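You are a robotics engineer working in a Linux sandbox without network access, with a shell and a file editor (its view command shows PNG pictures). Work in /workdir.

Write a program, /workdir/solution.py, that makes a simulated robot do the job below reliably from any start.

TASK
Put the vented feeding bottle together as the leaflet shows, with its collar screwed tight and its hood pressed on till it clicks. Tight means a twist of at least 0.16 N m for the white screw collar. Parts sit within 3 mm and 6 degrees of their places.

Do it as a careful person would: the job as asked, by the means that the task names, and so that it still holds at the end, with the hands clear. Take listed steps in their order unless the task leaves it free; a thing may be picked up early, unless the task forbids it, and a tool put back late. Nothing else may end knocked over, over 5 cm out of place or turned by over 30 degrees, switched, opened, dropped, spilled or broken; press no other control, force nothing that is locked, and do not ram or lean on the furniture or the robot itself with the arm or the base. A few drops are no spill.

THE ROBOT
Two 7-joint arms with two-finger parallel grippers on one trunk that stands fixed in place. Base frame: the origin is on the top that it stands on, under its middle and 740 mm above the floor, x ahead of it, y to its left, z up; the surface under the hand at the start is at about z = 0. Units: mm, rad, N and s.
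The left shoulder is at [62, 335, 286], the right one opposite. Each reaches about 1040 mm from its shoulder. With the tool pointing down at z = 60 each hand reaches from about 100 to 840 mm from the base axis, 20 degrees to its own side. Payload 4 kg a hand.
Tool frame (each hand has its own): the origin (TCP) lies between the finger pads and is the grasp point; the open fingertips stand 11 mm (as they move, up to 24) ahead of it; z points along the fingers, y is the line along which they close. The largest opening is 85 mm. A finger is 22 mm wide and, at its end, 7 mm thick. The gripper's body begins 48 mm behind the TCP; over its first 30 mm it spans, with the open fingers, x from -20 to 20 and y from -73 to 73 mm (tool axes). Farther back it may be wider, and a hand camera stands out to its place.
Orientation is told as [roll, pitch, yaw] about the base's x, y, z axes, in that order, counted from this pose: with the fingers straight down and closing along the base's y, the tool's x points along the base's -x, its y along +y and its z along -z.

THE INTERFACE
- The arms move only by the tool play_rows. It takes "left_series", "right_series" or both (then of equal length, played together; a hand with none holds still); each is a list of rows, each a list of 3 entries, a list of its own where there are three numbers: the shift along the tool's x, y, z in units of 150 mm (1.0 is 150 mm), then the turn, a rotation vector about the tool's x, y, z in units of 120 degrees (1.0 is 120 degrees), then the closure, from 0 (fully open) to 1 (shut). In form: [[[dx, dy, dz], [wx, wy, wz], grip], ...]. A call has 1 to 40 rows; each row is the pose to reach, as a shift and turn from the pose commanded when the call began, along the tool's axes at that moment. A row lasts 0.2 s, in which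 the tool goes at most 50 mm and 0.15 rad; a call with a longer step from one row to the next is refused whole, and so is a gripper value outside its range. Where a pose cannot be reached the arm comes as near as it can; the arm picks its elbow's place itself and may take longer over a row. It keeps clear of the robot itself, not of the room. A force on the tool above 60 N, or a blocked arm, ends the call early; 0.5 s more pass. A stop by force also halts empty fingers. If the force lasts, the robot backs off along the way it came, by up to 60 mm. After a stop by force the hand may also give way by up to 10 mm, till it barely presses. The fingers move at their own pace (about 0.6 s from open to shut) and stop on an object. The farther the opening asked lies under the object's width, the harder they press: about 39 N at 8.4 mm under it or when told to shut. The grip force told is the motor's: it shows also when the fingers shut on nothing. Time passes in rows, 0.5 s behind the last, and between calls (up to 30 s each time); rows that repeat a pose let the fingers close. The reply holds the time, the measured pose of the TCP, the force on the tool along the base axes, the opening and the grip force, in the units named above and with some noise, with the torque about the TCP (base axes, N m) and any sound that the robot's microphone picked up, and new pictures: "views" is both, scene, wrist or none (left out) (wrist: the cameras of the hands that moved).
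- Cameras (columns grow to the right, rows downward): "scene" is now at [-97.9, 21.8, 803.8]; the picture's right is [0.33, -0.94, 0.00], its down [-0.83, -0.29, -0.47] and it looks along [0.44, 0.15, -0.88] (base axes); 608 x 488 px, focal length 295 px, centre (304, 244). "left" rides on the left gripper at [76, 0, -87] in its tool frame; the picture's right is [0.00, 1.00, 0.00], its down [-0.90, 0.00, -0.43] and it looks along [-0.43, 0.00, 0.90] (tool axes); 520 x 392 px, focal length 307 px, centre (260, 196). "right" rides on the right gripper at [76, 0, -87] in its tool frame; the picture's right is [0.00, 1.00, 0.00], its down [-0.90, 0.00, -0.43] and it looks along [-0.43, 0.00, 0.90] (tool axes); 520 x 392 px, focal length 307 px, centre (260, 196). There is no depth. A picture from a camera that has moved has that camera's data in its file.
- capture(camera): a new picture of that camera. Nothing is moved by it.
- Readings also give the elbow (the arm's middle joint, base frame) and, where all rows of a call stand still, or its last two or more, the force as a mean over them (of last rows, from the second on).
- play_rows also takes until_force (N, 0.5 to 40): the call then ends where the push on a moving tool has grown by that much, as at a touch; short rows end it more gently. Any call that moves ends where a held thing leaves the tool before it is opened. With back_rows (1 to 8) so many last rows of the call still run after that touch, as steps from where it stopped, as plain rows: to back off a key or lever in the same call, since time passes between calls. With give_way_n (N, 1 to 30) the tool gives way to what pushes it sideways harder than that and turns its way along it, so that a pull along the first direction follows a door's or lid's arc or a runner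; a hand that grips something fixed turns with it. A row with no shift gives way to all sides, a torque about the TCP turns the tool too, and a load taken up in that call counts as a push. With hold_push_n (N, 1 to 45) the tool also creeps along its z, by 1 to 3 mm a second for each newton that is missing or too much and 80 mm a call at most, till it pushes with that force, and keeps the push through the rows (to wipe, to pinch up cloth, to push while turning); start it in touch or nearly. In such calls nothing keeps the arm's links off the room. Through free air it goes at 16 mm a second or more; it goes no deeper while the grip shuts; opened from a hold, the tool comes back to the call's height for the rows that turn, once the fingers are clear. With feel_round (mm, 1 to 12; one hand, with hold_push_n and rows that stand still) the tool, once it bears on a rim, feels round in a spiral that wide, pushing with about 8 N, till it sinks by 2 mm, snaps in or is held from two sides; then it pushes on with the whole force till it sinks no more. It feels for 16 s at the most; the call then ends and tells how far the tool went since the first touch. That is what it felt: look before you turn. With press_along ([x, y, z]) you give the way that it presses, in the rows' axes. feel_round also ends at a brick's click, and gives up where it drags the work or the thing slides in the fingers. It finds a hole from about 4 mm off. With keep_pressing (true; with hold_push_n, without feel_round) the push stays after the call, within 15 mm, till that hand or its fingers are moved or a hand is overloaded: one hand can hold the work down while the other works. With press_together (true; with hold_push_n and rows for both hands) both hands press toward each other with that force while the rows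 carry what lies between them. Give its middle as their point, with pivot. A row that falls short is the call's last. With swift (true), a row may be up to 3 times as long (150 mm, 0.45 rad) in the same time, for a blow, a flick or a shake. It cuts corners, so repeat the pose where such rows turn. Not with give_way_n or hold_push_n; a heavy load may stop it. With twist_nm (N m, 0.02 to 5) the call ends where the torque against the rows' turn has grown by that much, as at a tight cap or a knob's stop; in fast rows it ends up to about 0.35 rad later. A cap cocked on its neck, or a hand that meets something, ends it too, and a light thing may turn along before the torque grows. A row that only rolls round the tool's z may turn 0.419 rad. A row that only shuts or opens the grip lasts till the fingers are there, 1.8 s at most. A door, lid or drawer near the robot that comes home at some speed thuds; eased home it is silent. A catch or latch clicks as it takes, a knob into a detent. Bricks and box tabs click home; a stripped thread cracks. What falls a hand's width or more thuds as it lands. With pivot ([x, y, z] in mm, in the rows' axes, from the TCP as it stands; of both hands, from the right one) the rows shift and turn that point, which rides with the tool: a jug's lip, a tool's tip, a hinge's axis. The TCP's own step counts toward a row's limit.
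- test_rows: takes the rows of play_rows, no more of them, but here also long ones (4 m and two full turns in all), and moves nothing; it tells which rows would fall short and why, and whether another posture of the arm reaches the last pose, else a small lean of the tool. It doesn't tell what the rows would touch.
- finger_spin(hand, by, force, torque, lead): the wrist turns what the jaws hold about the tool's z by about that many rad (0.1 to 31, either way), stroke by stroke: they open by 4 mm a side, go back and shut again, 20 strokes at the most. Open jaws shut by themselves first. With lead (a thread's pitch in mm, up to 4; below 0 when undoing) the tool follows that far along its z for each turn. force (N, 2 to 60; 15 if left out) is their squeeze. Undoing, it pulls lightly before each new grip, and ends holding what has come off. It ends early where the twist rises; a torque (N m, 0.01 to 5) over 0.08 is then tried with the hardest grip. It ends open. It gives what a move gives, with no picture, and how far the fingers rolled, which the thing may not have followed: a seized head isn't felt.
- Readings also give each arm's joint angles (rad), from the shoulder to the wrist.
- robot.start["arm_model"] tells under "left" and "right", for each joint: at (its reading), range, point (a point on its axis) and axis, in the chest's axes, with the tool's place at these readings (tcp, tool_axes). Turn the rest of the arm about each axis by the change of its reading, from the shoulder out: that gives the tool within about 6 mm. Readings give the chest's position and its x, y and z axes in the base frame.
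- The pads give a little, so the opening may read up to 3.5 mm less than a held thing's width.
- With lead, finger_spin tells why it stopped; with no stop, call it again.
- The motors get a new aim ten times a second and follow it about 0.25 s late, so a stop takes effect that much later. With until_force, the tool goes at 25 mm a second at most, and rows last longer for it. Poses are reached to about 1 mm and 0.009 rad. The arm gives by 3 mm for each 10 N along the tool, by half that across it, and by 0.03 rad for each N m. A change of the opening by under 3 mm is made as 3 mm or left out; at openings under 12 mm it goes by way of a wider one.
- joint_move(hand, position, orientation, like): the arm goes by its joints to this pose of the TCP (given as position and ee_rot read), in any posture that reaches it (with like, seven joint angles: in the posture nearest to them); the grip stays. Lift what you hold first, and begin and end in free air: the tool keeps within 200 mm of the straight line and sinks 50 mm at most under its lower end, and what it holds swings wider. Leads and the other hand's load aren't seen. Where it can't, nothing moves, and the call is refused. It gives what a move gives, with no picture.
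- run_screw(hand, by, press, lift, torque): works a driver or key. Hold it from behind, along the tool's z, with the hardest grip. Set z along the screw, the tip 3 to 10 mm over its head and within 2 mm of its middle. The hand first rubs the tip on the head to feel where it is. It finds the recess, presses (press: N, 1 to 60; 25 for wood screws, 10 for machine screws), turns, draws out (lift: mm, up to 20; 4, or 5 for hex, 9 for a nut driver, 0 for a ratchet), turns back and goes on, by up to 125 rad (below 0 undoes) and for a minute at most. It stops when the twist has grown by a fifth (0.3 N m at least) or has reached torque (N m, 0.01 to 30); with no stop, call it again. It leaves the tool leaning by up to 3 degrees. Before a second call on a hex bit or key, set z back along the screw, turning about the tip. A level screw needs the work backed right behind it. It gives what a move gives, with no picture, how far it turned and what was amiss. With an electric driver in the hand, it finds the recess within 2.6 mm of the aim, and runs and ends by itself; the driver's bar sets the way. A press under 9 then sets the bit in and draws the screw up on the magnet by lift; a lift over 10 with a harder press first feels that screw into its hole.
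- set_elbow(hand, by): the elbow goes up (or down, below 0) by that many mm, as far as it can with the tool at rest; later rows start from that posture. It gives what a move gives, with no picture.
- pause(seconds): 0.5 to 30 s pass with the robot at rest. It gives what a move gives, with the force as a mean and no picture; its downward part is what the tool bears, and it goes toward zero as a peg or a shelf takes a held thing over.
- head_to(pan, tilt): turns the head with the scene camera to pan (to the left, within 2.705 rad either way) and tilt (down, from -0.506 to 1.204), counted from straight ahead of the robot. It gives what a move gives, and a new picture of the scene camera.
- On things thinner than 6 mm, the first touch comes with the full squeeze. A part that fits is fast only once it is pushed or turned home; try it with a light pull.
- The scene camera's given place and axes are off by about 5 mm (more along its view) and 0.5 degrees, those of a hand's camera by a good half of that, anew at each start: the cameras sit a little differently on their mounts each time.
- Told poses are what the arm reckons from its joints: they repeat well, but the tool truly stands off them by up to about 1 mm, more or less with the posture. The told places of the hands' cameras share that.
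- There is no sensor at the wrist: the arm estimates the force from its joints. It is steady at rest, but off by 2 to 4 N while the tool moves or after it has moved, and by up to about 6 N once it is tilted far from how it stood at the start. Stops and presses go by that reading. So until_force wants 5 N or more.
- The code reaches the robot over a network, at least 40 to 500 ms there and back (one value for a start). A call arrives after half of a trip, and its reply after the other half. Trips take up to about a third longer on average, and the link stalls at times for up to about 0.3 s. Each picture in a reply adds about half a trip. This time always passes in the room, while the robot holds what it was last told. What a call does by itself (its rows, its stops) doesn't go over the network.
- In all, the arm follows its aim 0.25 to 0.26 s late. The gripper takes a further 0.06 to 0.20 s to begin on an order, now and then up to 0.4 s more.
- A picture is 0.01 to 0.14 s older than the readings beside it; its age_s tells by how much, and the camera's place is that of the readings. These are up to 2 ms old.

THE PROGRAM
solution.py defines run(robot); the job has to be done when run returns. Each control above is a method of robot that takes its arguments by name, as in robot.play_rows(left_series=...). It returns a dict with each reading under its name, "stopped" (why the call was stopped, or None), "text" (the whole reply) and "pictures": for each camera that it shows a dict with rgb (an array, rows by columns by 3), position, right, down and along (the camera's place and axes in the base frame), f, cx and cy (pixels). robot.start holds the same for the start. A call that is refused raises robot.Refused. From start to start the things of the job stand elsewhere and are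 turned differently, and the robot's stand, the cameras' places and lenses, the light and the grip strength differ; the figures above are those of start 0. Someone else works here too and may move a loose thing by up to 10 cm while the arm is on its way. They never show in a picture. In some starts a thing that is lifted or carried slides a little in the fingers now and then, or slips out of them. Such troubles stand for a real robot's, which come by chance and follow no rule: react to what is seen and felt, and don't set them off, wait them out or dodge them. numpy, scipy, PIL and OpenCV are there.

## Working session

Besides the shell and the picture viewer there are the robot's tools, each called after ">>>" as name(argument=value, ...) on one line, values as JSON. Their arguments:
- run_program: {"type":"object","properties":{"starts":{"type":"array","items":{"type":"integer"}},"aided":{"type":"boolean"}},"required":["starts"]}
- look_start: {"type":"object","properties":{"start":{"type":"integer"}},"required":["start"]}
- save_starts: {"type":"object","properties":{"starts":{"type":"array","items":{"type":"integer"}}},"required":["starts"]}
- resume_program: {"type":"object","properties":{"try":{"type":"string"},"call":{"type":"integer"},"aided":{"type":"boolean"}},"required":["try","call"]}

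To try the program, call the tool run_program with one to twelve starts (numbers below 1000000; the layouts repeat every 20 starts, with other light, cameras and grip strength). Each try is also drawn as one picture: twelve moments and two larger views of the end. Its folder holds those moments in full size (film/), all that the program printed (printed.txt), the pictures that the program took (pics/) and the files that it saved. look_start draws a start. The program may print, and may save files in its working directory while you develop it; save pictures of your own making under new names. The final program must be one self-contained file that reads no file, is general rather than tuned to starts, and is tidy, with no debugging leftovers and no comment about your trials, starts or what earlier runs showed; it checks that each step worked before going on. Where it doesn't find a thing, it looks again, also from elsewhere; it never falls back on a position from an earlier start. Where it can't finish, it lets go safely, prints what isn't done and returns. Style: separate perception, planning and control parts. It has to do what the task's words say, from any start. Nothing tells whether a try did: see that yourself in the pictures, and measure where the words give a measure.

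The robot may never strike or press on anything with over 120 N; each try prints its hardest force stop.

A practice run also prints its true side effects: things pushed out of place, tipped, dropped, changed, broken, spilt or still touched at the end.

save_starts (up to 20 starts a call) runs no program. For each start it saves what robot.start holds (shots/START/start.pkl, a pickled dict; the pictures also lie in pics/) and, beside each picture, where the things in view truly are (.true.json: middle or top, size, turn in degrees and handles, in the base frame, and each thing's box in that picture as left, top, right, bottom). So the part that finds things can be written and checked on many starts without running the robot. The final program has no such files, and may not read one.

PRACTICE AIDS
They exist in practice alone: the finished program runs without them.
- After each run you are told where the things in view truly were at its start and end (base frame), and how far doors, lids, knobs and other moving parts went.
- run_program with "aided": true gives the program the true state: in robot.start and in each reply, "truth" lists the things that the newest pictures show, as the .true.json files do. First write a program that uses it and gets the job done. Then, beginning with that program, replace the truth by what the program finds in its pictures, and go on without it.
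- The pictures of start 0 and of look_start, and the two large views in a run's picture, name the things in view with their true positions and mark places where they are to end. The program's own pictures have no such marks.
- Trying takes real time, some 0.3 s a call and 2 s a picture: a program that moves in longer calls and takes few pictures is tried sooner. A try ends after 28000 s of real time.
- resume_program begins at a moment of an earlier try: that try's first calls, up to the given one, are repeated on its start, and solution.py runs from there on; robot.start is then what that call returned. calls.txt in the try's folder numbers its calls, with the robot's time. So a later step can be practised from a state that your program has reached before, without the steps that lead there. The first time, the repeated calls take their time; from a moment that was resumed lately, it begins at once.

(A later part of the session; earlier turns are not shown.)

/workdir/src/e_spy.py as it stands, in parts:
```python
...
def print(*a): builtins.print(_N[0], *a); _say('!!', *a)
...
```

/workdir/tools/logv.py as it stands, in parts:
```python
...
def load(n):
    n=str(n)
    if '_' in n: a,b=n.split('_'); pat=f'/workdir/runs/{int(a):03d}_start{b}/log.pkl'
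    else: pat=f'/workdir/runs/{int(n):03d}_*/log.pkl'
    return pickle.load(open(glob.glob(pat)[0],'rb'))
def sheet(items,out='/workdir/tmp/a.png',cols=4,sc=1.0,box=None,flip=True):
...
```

```bash
cd /workdir; t(){ echo "== $1"; awk -v a=$2 -v b=$3 '$1>=a && $1<=b' runs/025_start$1/trace.txt | cut -c1-190; }; t 5 36 56; t 6 91 125; t 6 200 222; t 14 95 112; t 15 125 146; t 15 186 200; t 19 108 122; t 19 180 200
```

```text
== 5
 36 take_up vent tube 0.60/1.0 46.1 25.4 [ 4.1  0.  22.9] [-0.1 -0.   0.4]
 39 follow vent tube True 0.86/1.0 [ 0.3 -0.1 -0.9 -0.3] [ 0.3 -0.2 -0.9  0. ] err [-0.4  0.6  0.8] tilt 0.0/0 46.1 24.7
 39   rivals bottle [([164.0, 269.0], 0.19), ([34.0, 30.0], 0.18), ([31.0, 241.0], 0.17), ([132.0, 129.0], 0.15)]
 39 locate bottle False  err [-1.7 -3.4  0. ] tilt 0.0/0
 41 follow vent tube True 0.84/1.0 [ 0.3 -0.  -0.5 -0.3] [ 0.2 -0.  -0.4  0. ] err [0.2 0.7 0.7] tilt 0.0/0 46.1 25.5
 41   rivals bottle [([156.0, 288.0], 0.23), ([160.0, 236.0], 0.18), ([-36.0, 290.0], 0.12), ([-34.0, 206.0], 0.09)]
 41 locate bottle False 0.37/0.8 err [-1.7 -3.4  0. ] tilt 0.0/0
 41 !! Another attempt is needed: the bottle is not where it was.
 46   feel 6.0 True z 137.4 seat [ 72.7 210.   -8.1]
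 50 locate vent tube True 0.87/0.8 err [-0.3  0.8 -0. ] tilt 0.0/0
 51   rivals bottle [([62.0, 261.0], 0.21), ([239.0, 258.0], 0.19), ([101.0, 257.0], 0.16), ([191.0, 253.0], 0.13)]
 51 locate bottle False  err [-1.7 -3.4  0. ] tilt 0.0/0
 54   rivals bottle [([129.0, 130.0], 0.44), ([200.0, 339.0], 0.32), ([254.0, -24.0], 0.26), ([239.0, 279.0], 0.25)]
 54 locate bottle True 0.65/1.0 err [-1.2  0.   0. ] tilt 0.0/0
== 6
 91 measure l teat True 0.89/1.0 err [-0.2 -0.6  0. ] tilt 0.0/0 [-0.4 -2.8  0.4]
 94 measure l teat True 0.79/1.0 err [-4.2  7.2  0. ] tilt 0.0/0 [ 0.3 16.1  8.4]
 97   feel 7.0 False z 31.9 goal [-0.7 -0.6 -0.3]
 98 measure l teat True 0.65/1.0 err [-27.6  10.4   0. ] tilt 0.0/0 [37.5 33.  15.3]
 98 !! Another attempt is needed: the teat has been moved.
102 locate teat True 0.71/1.0 err [-1.9  1.5  0. ] tilt 0.0/0
103   rivals bottle [([249.0, -3.0], 0.06), ([273.0, 58.0], 0.03)]
103 locate bottle False  err [0.4 0.2 0. ] tilt 0.0/0
106 locate bottle True 0.50/0.9 err [-11.9 -16.1   0. ] tilt 0.0/0
109 measure l teat True 0.61/1.0 err [-0.6  2.2  0.1] tilt 0.0/0 [37.5 33.  15.4]
111 measure l teat True 0.46/1.0 err [-11.3  12.1   0.7] tilt 0.0/0 [35.9 31.5 14.8]
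114   feel 7.0 False z 32.3 goal [-0.5 -0.3 -0.6]
115 measure l teat False 0.30/0.4 err [-9.3 12.1  0.7] tilt 0.0/0 [35.9 31.5 14.8]
115 !! Another attempt is needed: the teat is not where it was.
119 locate teat True 0.67/1.0 err [-1.1  2.1  0.7] tilt 0.0/0
120   rivals bottle [([248.0, -6.0], 0.08)]
120 locate bottle False  err [-11.9 -16.1   0. ] tilt 0.0/0
123 locate bottle True 0.41/0.9 err [-11.6 -16.    0. ] tilt 0.0/0
== 6
201   feel 7.0 False z 150.8 goal [ 0.4 -0.3 -0.2]
202 measure l bottle True 0.43/0.6 err [-1.   1.1  0. ] tilt 0.0/0 [-0.2 -0.2  2.6]
203     finger_spin fingers rolled: 12.217
203     finger_spin strokes: 6
203     finger_spin stopped: the twist at the wrist rose to the torque asked for
206 inspect screw collar 0.59/0.8 [ 3.5 -1.8 -1.2] err [ 2.8  0.2 -1.2] tilt 2.0/0
208 inspect screw collar 0.61/1.6 [ 3.2 -1.9 -0.2] err [ 2.3  0.2 -0.2] tilt 0.8/0
208 !! Another attempt is needed: the collar got tight before it was down.
216 locate bottle False 0.22/0.6 err [-1.   2.1  6. ] tilt 0.0/0
219 locate bottle True 0.37/1.3 err [ 1.5 -0.5  6. ] tilt 0.0/0
222   rivals bottle [([131.0, 261.0], 0.05), ([254.0, -34.0], 0.05), ([171.0, 200.0], 0.04), ([82.0, 73.0], 0.03)]
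222 has_moved False 
== 14
 96   feel 7.0 False z 32.0 goal [-0.4  0.4  0.2]
 97 measure l teat True 0.82/1.0 err [-0.1 -0.2  0. ] tilt 0.0/0 [-1.  -2.9  2.6]
 99 !! Another attempt is needed: the fingers didn't get hold of the teat.
103 locate teat True 0.81/1.0 err [-0.2 -0.9  0. ] tilt 0.0/0
104 locate bottle True 0.52/0.5 err [0.8 0.  0. ] tilt 0.0/0
108 measure l teat True 0.80/1.0 err [-0.6 -0.8  0.1] tilt 0.0/0 [-1.  -2.9  2.7]
110 measure l teat True 0.86/1.0 err [-0.8 -0.8  0.5] tilt 0.0/0 [-1.  -2.9  2.8]
== 15
128 inspect screw collar 0.62/0.9 [-1.7 -1.   0.2] err [-0.8 -0.3  0.2] tilt 0.2/0
132   rivals bottle [([537.0, -68.0], 0.21), ([536.0, -28.0], 0.15), ([512.0, 85.0], 0.13), ([555.0, -143.0], 0.09)]
132 has_moved True 0.42/0.5
132 !! Another attempt is needed: the bottle has been moved.
135 locate bottle True 0.37/0.6 err [-0.7  0.5  0. ] tilt 0.0/0
139   rivals bottle [([537.0, -67.0], 0.2), ([536.0, -35.0], 0.17), ([527.0, 89.0], 0.12), ([555.0, -144.0], 0.08)]
139 has_moved True 0.40/0.5
139 !! Another attempt is needed: the bottle has been moved.
142 locate bottle True 0.37/0.6 err [-0.4 -1.   0. ] tilt 0.0/0
146 has_moved True 0.38/0.5
146 !! Another attempt is needed: the bottle has been moved.
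== 15
187   feel 7.0 False z 151.3 goal [-0.5  0.3  0.3]
188 measure l bottle True 0.47/0.6 err [1. 0. 0.] tilt 0.0/0 [-1.1  0.6 -0. ]
189     finger_spin fingers rolled: 12.584
189     finger_spin strokes: 7
189     finger_spin stopped: the twist at the wrist rose to the torque asked for
192 inspect screw collar 0.58/0.8 [ 0.4 -4.1  0.6] err [ 0.5 -0.1  0.6] tilt 0.7/0
194 inspect screw collar 0.59/1.6 [ 0.2 -3.9  0.5] err [0.2 0.1 0.5] tilt 0.4/0
194 !! Another attempt is needed: the collar got tight before it was down.
== 19
111 measure r screw collar True 0.70/1.0 err [-0.6 -1.   0. ] tilt 0.0/0 [ 1.9  5.3 -1.5]
113 measure r screw collar True 0.67/1.0 err [-1.2 -1.   0.1] tilt 0.0/0 [ 2.   5.2 -1.4]
116   feel 7.0 True z 52.3 goal [ 0.5  0.7 17.2]
116 !! Another attempt is needed: the fingers touched something on their way to the screw collar.
119 locate screw collar True 0.70/1.0 err [-0.8 -2.3  0.1] tilt 0.0/0
120   rivals bottle []
120 locate bottle False  err [-0.  -2.7 -2.5] tilt 0.0/1
== 19
189 measure r hood False 0.08/1.0 err [ 24.3 549.2   0. ] tilt 0.0/0 [ 2.   5.  -1.5]
189 !! Another attempt is needed: the hood is not where it was.
191   rivals hood [([330.0, 247.0], 0.13), ([244.0, 242.0], 0.12), ([239.0, 353.0], 0.11), ([327.0, 354.0], 0.11)]
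191 locate hood False  err [ 24.3 549.2   0. ] tilt 0.0/0
194 locate hood True 0.39/0.6 err [234.2 460.4   0. ] tilt 0.0/0
195 locate bottle True 0.47/0.7 err [-0.4 -0.5  0. ] tilt 0.0/0
195 !! Stopped, because no hand can take the hood. Not done: the hood is not fitted; the hood has not clicked.
195 end t 475.9
```

```bash
cd /workdir; head -3 runs/025_start19/trace.txt | cut -c1-250; cat > tools/ns.py <<'E'
import sys; sys.path.insert(0,'/workdir/tools')
from logv import *
# ns.py cols scale RUN:n,n RUN:n ...
it=[]
for a in sys.argv[3:]:
    r,ns=a.split(':'); L=load(r)
    for n in ns.split(','):
        e=L[int(n[1:])] if n[0]=='i' else min(L,key=lambda e:abs(e['n']-int(n))); im=e['picture']['rgb'].astype(float); im=np.clip(im*min(2.5,225/np.percentile(im,99)),0,255).astype(np.uint8)
        it.append((f"{r} {e['n']} {e['tag'][-1]}",im))
sheet(it,cols=int(sys.argv[1]),sc=float(sys.argv[2]))
E
python3 tools/ns.py 4 .9 25_19:i0,i1,i2,i3,i4,i5,113,189 25_5:39,41,54 25_15:132
```

```text
 21 survey [] llar [ 4.9 -2.4  0. ]  teat [1.1 1.2 0. ]  hood [ 24.3 549.2   0. ]  plug [0.4 1.9 0. ]  tube [0.2 1.5 0. ]  ttle [ 0.8 -0.1  0. ] 
 24 measure r vent tube True 1.03/1.0 err [-5.3  1.7  0. ] tilt 0.0/0 [ 0.  -0.   0.1]
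 26 measure r vent tube True 0.93/1.0 err [-0.6 -2.1 -0. ] tilt 0.0/0 [3.  4.3 0.4]
```

View /workdir/tmp/a.png

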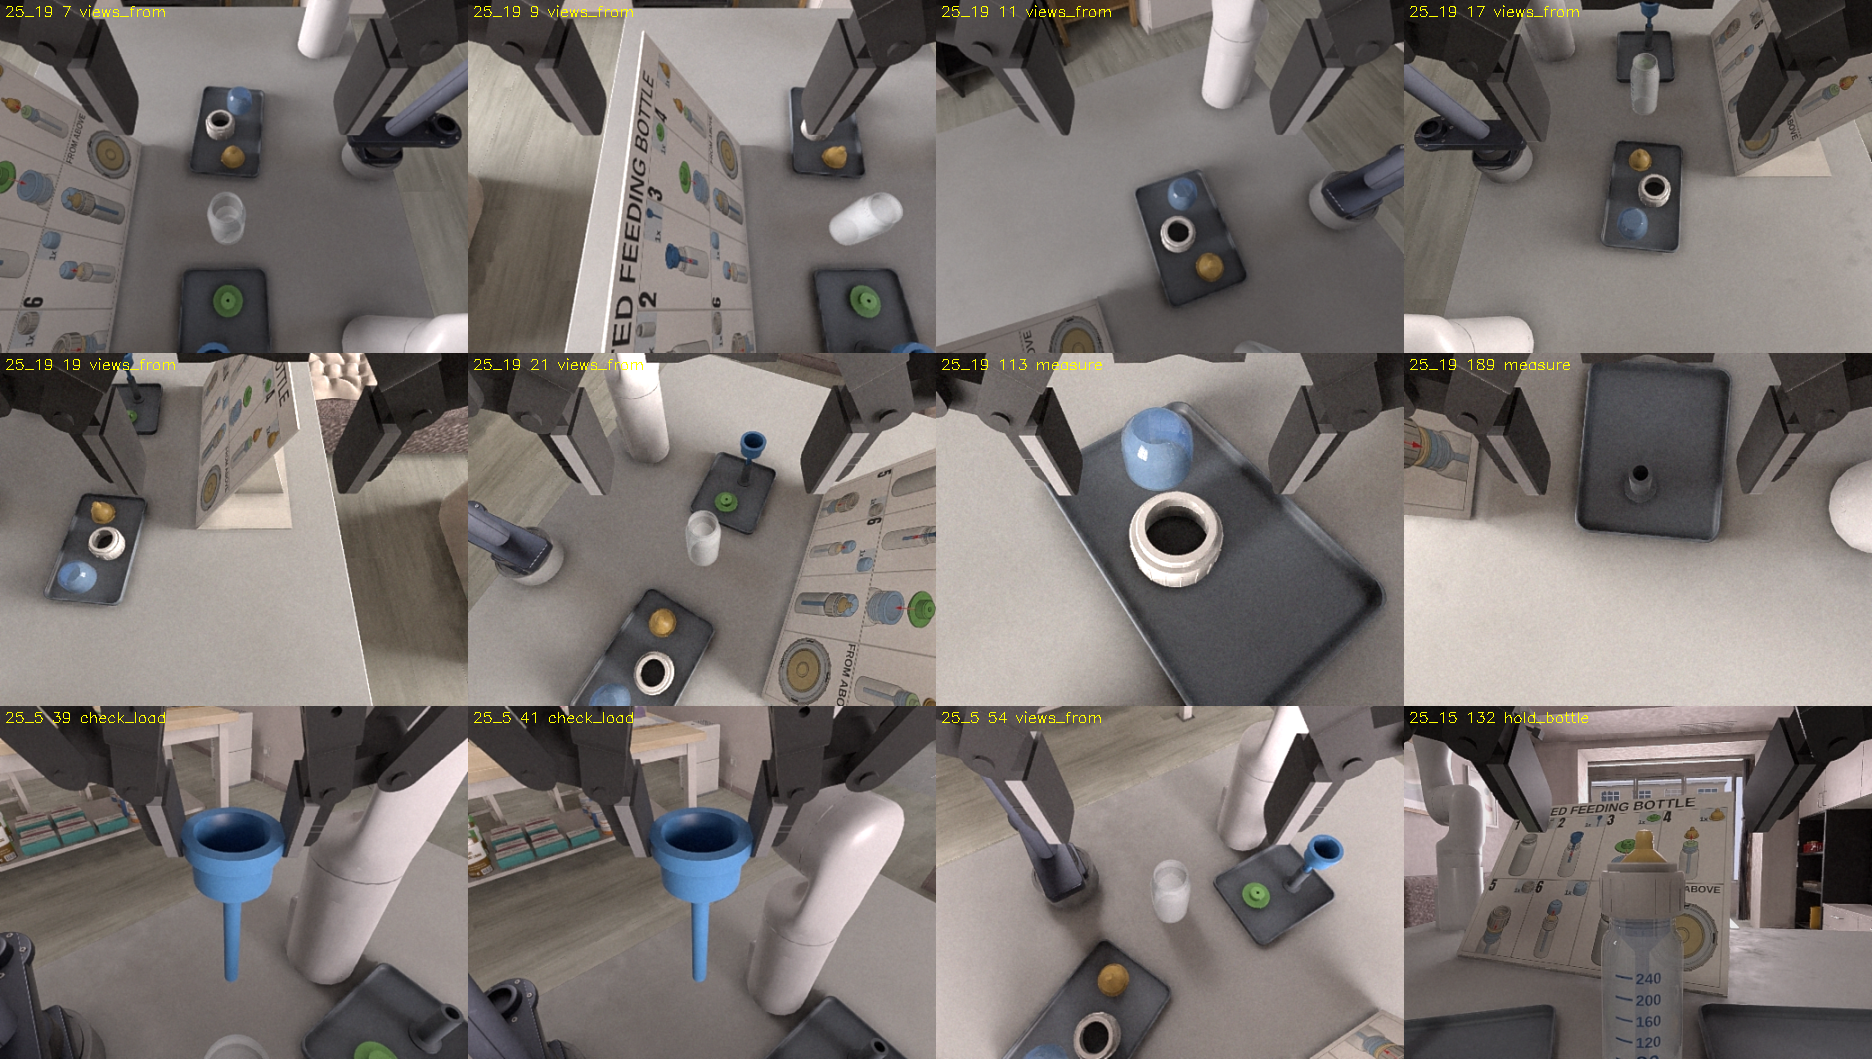

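```bash
cd /workdir; awk '$1>=84 && $1<=135' runs/025_start19/trace.txt | cut -c1-170; cat > solution.py <<'E'
def run(robot):
    s=robot.start; print({k:s[k] for k in s if k.startswith('right') and k not in('right_elbow',)})
    g=1-74/85
    r=robot.play_rows(right_series=[[[0,0,35/150*k/15],[0,0,0],g] for k in range(1,16)],until_force=7,views='both')
    print(r['text'][:900])
E
```

```text
 85 measure r teat True 0.87/1.0 err [ 0.  -1.6  0.1] tilt 0.0/0 [ 2.   5.3 -1.6]
 88   feel 7.0 False z 32.0 goal [-0.4  0.7  0.2]
 89 measure r teat True 0.86/1.0 err [ 0.1 -1.5  0.1] tilt 0.0/0 [ 1.9  5.3 -1.5]
 92 take_up teat 0.74/0.8 31.5 3.9 [-0.8 -0.3 23.3] [ 0.7 -0.  -0.9]
 95 follow teat True 0.75/0.8 [ 0.3 -0.3 -0.8  2.5] [ 0.  -0.2  0.4  0. ] err [ 0.6 -2.1 -0.4] tilt 0.2/0 31.1 3.1
 95 locate bottle True 0.90/0.7 err [-0.  -2.7  0. ] tilt 0.0/0
 98 follow teat True 0.76/0.8 [ 0.4  0.2 -1.   2.4] [ 0.3  0.2 -0.5  0. ] err [-0.3 -1.5  0.1] tilt 0.2/0 31.1 3.5
101   feel 6.0 True z 170.4 seat [ 0.1 -0.1  6.6]
103   feel 6.0 True z 164.0 goal [ 0.3  0.7 10.5]
107 inspect teat 0.88/1.0 [-0.2  0.5  2.7] err [-0.2 -2.4  0.2] tilt 0.6/1
111 measure r screw collar True 0.70/1.0 err [-0.6 -1.   0. ] tilt 0.0/0 [ 1.9  5.3 -1.5]
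113 measure r screw collar True 0.67/1.0 err [-1.2 -1.   0.1] tilt 0.0/0 [ 2.   5.2 -1.4]
116   feel 7.0 True z 52.3 goal [ 0.5  0.7 17.2]
116 !! Another attempt is needed: the fingers touched something on their way to the screw collar.
119 locate screw collar True 0.70/1.0 err [-0.8 -2.3  0.1] tilt 0.0/0
120   rivals bottle []
120 locate bottle False  err [-0.  -2.7 -2.5] tilt 0.0/1
123 locate bottle True 0.85/0.6 err [-1.3 -1.1 -2.5] tilt 0.0/1
126 measure r screw collar True 0.70/1.0 err [-0.8 -1.8  0.2] tilt 0.0/0 [ 2.   5.2 -1.4]
128 measure r screw collar True 0.69/1.0 err [-0.9 -1.8  0.4] tilt 0.0/0 [ 2.   5.2 -1.4]
131   feel 7.0 False z 34.5 goal [-0.9  0.8 -0.9]
132 measure r screw collar True 0.56/1.0 err [-1.3 -1.9  0.2] tilt 0.0/0 [ 2.   5.  -1.5]
```

>>> resume_program(try="025_start19", call=115)

```text
start 19: the program ran to its end; ended at 254 s after 1 calls; force stops 0; side effects: feeder collar is still touched; picture: runs/026_start19/film.png
truly, at the start (base frame, mm): wide-neck feeding bottle middle [282.0, 145.0, 63.0], turned -81.0 degrees; blue vent tube middle [295.0, 333.0, 65.0], turned -89.0 degrees; green vent plug middle [280.0, 263.0, 13.0], turned -89.0 degrees; yellow latex teat middle [272.0, -2.0, 25.0], turned -96.0 degrees; white screw collar middle [298.0, -73.0, 21.0], turned -96.0 degrees; blue teat hood middle [258.0, -137.0, 25.0], turned -96.0 degrees; feeding bottle leaflet middle [557.0, 174.0, 133.0], turned -90.0 degrees; teat parts tray middle [280.0, -71.0, 7.0], turned -96.0 degrees; vent parts tray middle [285.0, 298.0, 32.0], turned -89.0 degrees
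truly, at the end (base frame, mm): wide-neck feeding bottle middle [282.0, 145.0, 63.0], turned -81.0 degrees; blue vent tube middle [281.0, 145.0, 73.0], turned -90.0 degrees; yellow latex teat middle [281.0, 146.0, 159.0], turned -94.0 degrees; white screw collar middle [268.0, -18.0, 21.0], turned -92.0 degrees; blue teat hood middle [258.0, -137.0, 25.0], turned -96.0 degrees; teat parts tray middle [280.0, -71.0, 7.0], turned -96.0 degrees; feeding bottle leaflet middle [557.0, 174.0, 133.0], turned -90.0 degrees; vent parts tray middle [285.0, 298.0, 32.0], turned -89.0 degrees
{'right_position': [297.1, -73.8, 70.1], 'right_ee_rot': [0.0, 0.002, -2.305], 'right_wrist_force': [0.3, 0.7, 0.5], 'right_moment': [-0.37, 0.0, -0.17], 'right_gripper_width': 73.8, 'right_finger_force': 0.0, 'right_joint angles': [0.808, 0.494, -0.016, 2.152, 0.016, 0.492, 0.0], "right joints allow a turn about the tool's z of": [4.189, -4.189]}
t: 254.0
left_position: [75.7, 544.5, 440.0]
left_ee_rot: [0.002, -0.002, -3.14]
left_wrist_force: [0.7, -0.7, 0.3]
left_moment: [0.09, 0.14, 0.05]
left_gripper_width: 85.0
left_finger_force: 0.0
left_joint angles: [-1.426, -0.227, 0.051, 1.627, 0.014, 1.745, 1.475]
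left_elbow: [41.0, 237.1, 695.9]
right_position: [297.2, -73.5, 52.3]
right_ee_rot: [-0.007, 0.004, -2.302]
right_wrist_force: [1.1, 0.4, 1.8]
right_moment: [-0.22, 0.12, 0.08]
right_gripper_width: 73.8
right_finger_force: 0.4
right_joint angles: [0.794, 0.539, -0.026, 2.168, 0.014, 0.431, 0.01]
right_elbow: [215.1, -179.8, 646.9]
right joints allow a turn about the tool's z of: [4.189, -4.189]
chest position: [0.0, -0.1, 285.7]
chest axes: [[1.0, 0.0, 0.0], [0.0, 1.0, 0.0], [0.0, 0.0, 1.0]]
head pan, tilt: [0.152, 1.096]
stopped in row 11 (right hand): the force on the tool changed by as much as was asked; the commanded pose
```

```bash
cd /workdir; cat tools/build.sh; wc -l src/*; cat src/a_model.py
```

```text
#!/bin/bash
cd /workdir/src; cat a_model.py b_see.py c_plan.py d_control.py ${1:+e_spy.py} > ../solution.py; cd ..; python3 -m pyflakes solution.py 2>/dev/null | grep -v "imported but\|redefinition"; python3 -c "import solution"; rm -f trace.txt; wc -l solution.py
  178 src/a_model.py
  543 src/b_see.py
   41 src/b_stub.py
  332 src/c_plan.py
  504 src/d_control.py
   58 src/e_spy.py
 1656 total
"""Assembles the vented feeding bottle: vent tube, vent plug, teat, screw collar, hood.

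Lengths are in mm, angles in rad, forces in N; places are in the robot's base frame.
The file has four parts: the model of the things, perception, planning and control.
"""
from dataclasses import dataclass, field

import cv2
import numpy as np
from scipy.optimize import least_squares, minimize
from scipy.spatial.transform import Rotation

# ======================================================================================
# Model: frames, the parts of the bottle, and what is known about the table
# ======================================================================================

UP = np.array([0.0, 0.0, 1.0])
TOOL_DOWN = np.diag([-1.0, 1.0, -1.0])
SIDES = ("left", "right")
FULL_OPENING = 85.0
CAMERA_PLACE, CAMERA_AXIS = np.array([76.0, 0.0, -87.0]), np.array([-0.43, 0.0, 0.903])   # tool frame
TRAY_FLOOR = 4.0


def unit(v):
    return v / np.maximum(np.linalg.norm(v, axis=-1, keepdims=True), 1e-9)


def turn(rotvec):
    return Rotation.from_rotvec(rotvec).as_matrix()


def heading(angle):
    return np.array([np.cos(angle), np.sin(angle), 0.0])


def angle_between(a, b):
    return float(np.arccos(np.clip(np.dot(a, b), -1.0, 1.0)))


def turn_onto(a, b):
    """The smallest rotation that takes the direction a to the direction b."""
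    return turn(unit(np.cross(a, b)) * angle_between(a, b))


def tool_axes(yaw, lean=0.0):
    """Fingers down, the camera looking along yaw; lean swings the fingers that way."""
    return turn(UP * yaw) @ turn([0.0, -lean, 0.0]) @ TOOL_DOWN


@dataclass(frozen=True, eq=False)
class Frame:
    """A place p with axes R (columns)."""
    p: np.ndarray
    R: np.ndarray

    def shifted(self, by):
        return Frame(self.p + by, self.R)

    def backed(self, distance):
        return self.shifted(-distance * self.R[:, 2])

    def at_height(self, z):
        return self.shifted(UP * (z - self.p[2]))

    def toward(self, other, share):
        swing = Rotation.from_matrix(self.R.T @ other.R).as_rotvec()
        return Frame(self.p + share * (other.p - self.p), self.R @ turn(share * swing))

    def gap(self, other):
        """Distance and angle to another frame."""
        swing = Rotation.from_matrix(self.R.T @ other.R).magnitude()
        return float(np.linalg.norm(other.p - self.p)), float(swing)


@dataclass(frozen=True, eq=False)
class Pose:
    """Where a round part is: the middle of its lower end, and its axis from there."""
    foot: np.ndarray
    axis: np.ndarray = field(default_factory=lambda: UP)

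    def at(self, height):
        return self.foot + height * self.axis

    def shifted(self, by):
        return Pose(self.foot + by, self.axis)

    def within(self, frame):
        return Pose(frame.R.T @ (self.foot - frame.p), frame.R.T @ self.axis)

    def carried_by(self, frame):
        return Pose(frame.p + frame.R @ self.foot, frame.R @ self.axis)

    @property
    def tilt(self):
        return angle_between(self.axis, UP)


@dataclass(frozen=True, eq=False)
class Part:
    name: str
    height: float
    radius: float
    seat: float = 0.0      # height of its foot in the finished bottle
    tips: float = 0.0      # height above its foot that the fingertips go down to
    width: float = 0.0     # its width where it is gripped
    squeeze: float = 0.0   # the opening asked for to grip it
    push: float = 0.0      # the most force that seating it may take
    leeway: float = 3.0    # how far above its seat it may come to rest


BOTTLE = Part("bottle", 125.0, 29.0, tips=60.0, width=58.0)
TUBE = Part("vent tube", 121.0, 23.0, seat=12.0, tips=111.0, width=46.0, squeeze=39.0, push=24.0)
PLUG = Part("vent plug", 18.0, 23.0, seat=127.0, tips=10.0, width=24.0, squeeze=16.0, push=36.0, leeway=4.0)
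TEAT = Part("teat", 41.0, 23.0, seat=135.5, tips=5.0, width=37.0, squeeze=30.0)
COLLAR = Part("screw collar", 34.0, 29.0, seat=114.0, tips=11.0, width=58.0, squeeze=48.0, push=14.0)
HOOD = Part("hood", 41.0, 27.5, seat=142.5, tips=11.0, width=55.0, squeeze=47.0, push=14.0)
STAND = Part("stand of the vent tube", 64.0, 15.0)
ORDER = (TUBE, PLUG, TEAT, COLLAR, HOOD)

THREAD_PITCH = 3.0
THREAD_TRAVEL = 6.0         # the loose collar rests this far above its seat
TEAT_RIDE = 9.5             # a pinched teat rides this high, on the boss of the plug
LEAFLET_WIDTH, LEAFLET_HEIGHT, LEAFLET_DEPTH, LEAFLET_LEAN = 420.0, 265.0, 193.0, 134.0


@dataclass
class Load:
    """A part in a hand."""
    part: Part
    origin: Pose            # where it was taken from
    pose: Pose              # in the tool frame
    bias: np.ndarray        # how far off that the hand's camera makes it out


@dataclass
class World:
    """What the robot believes."""
    places: dict = field(default_factory=dict)    # Part -> Pose of what is neither held nor fitted
    fitted: list = field(default_factory=list)    # the parts on the bottle, in their order
    leaflet: Frame = None                         # the middle of its front foot; y points back
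    tight: bool = False
    clicked: bool = False

    def seat_of(self, part):
        raised = THREAD_TRAVEL if part is COLLAR and not self.tight else 0.0
        return self.places[BOTTLE].shifted(UP * (part.seat + raised))

    def stack_top(self):
        return max(self.seat_of(part).foot[2] + part.height for part in [BOTTLE] + self.fitted)

    def members(self, thing):
        """The parts [(part, pose)] to know a thing by: for the bottle, the two on top."""
        if thing is not BOTTLE:
            return [(thing, self.places[thing])]
        return [(part, self.seat_of(part)) for part in ([BOTTLE] + self.fitted)[:-3:-1]]

    def others(self, thing):
        """The parts [(part, pose)] that may hide a thing."""
        others = [(part, pose) for part, pose in self.places.items() if part not in (thing, BOTTLE)]
        if thing is not BOTTLE and not (thing in self.places and self.on_bottle(thing)):
            others += [(part, self.seat_of(part)) for part in self.fitted]
        return others

    def overlap(self, part, pose, other):
        apart = (pose.at(part.height / 2) - self.places[other].at(other.height / 2))[:2]
        return np.hypot(*apart) < 0.7 * (part.radius + other.radius)

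    def on_bottle(self, part):
        return BOTTLE in self.places and self.overlap(part, self.places[part], BOTTLE)

    def has_room(self, part, pose):
        """Whether the part can be there without standing in another one."""
        return not any(self.overlap(part, pose, other) for other in self.places if other not in (part, STAND))

    def left_to_do(self):
        steps = [f"the {part.name} is not fitted" for part in ORDER if part not in self.fitted]
        return steps + ["the collar is not tight"] * (not self.tight) + ["the hood has not clicked"] * (not self.clicked)
```

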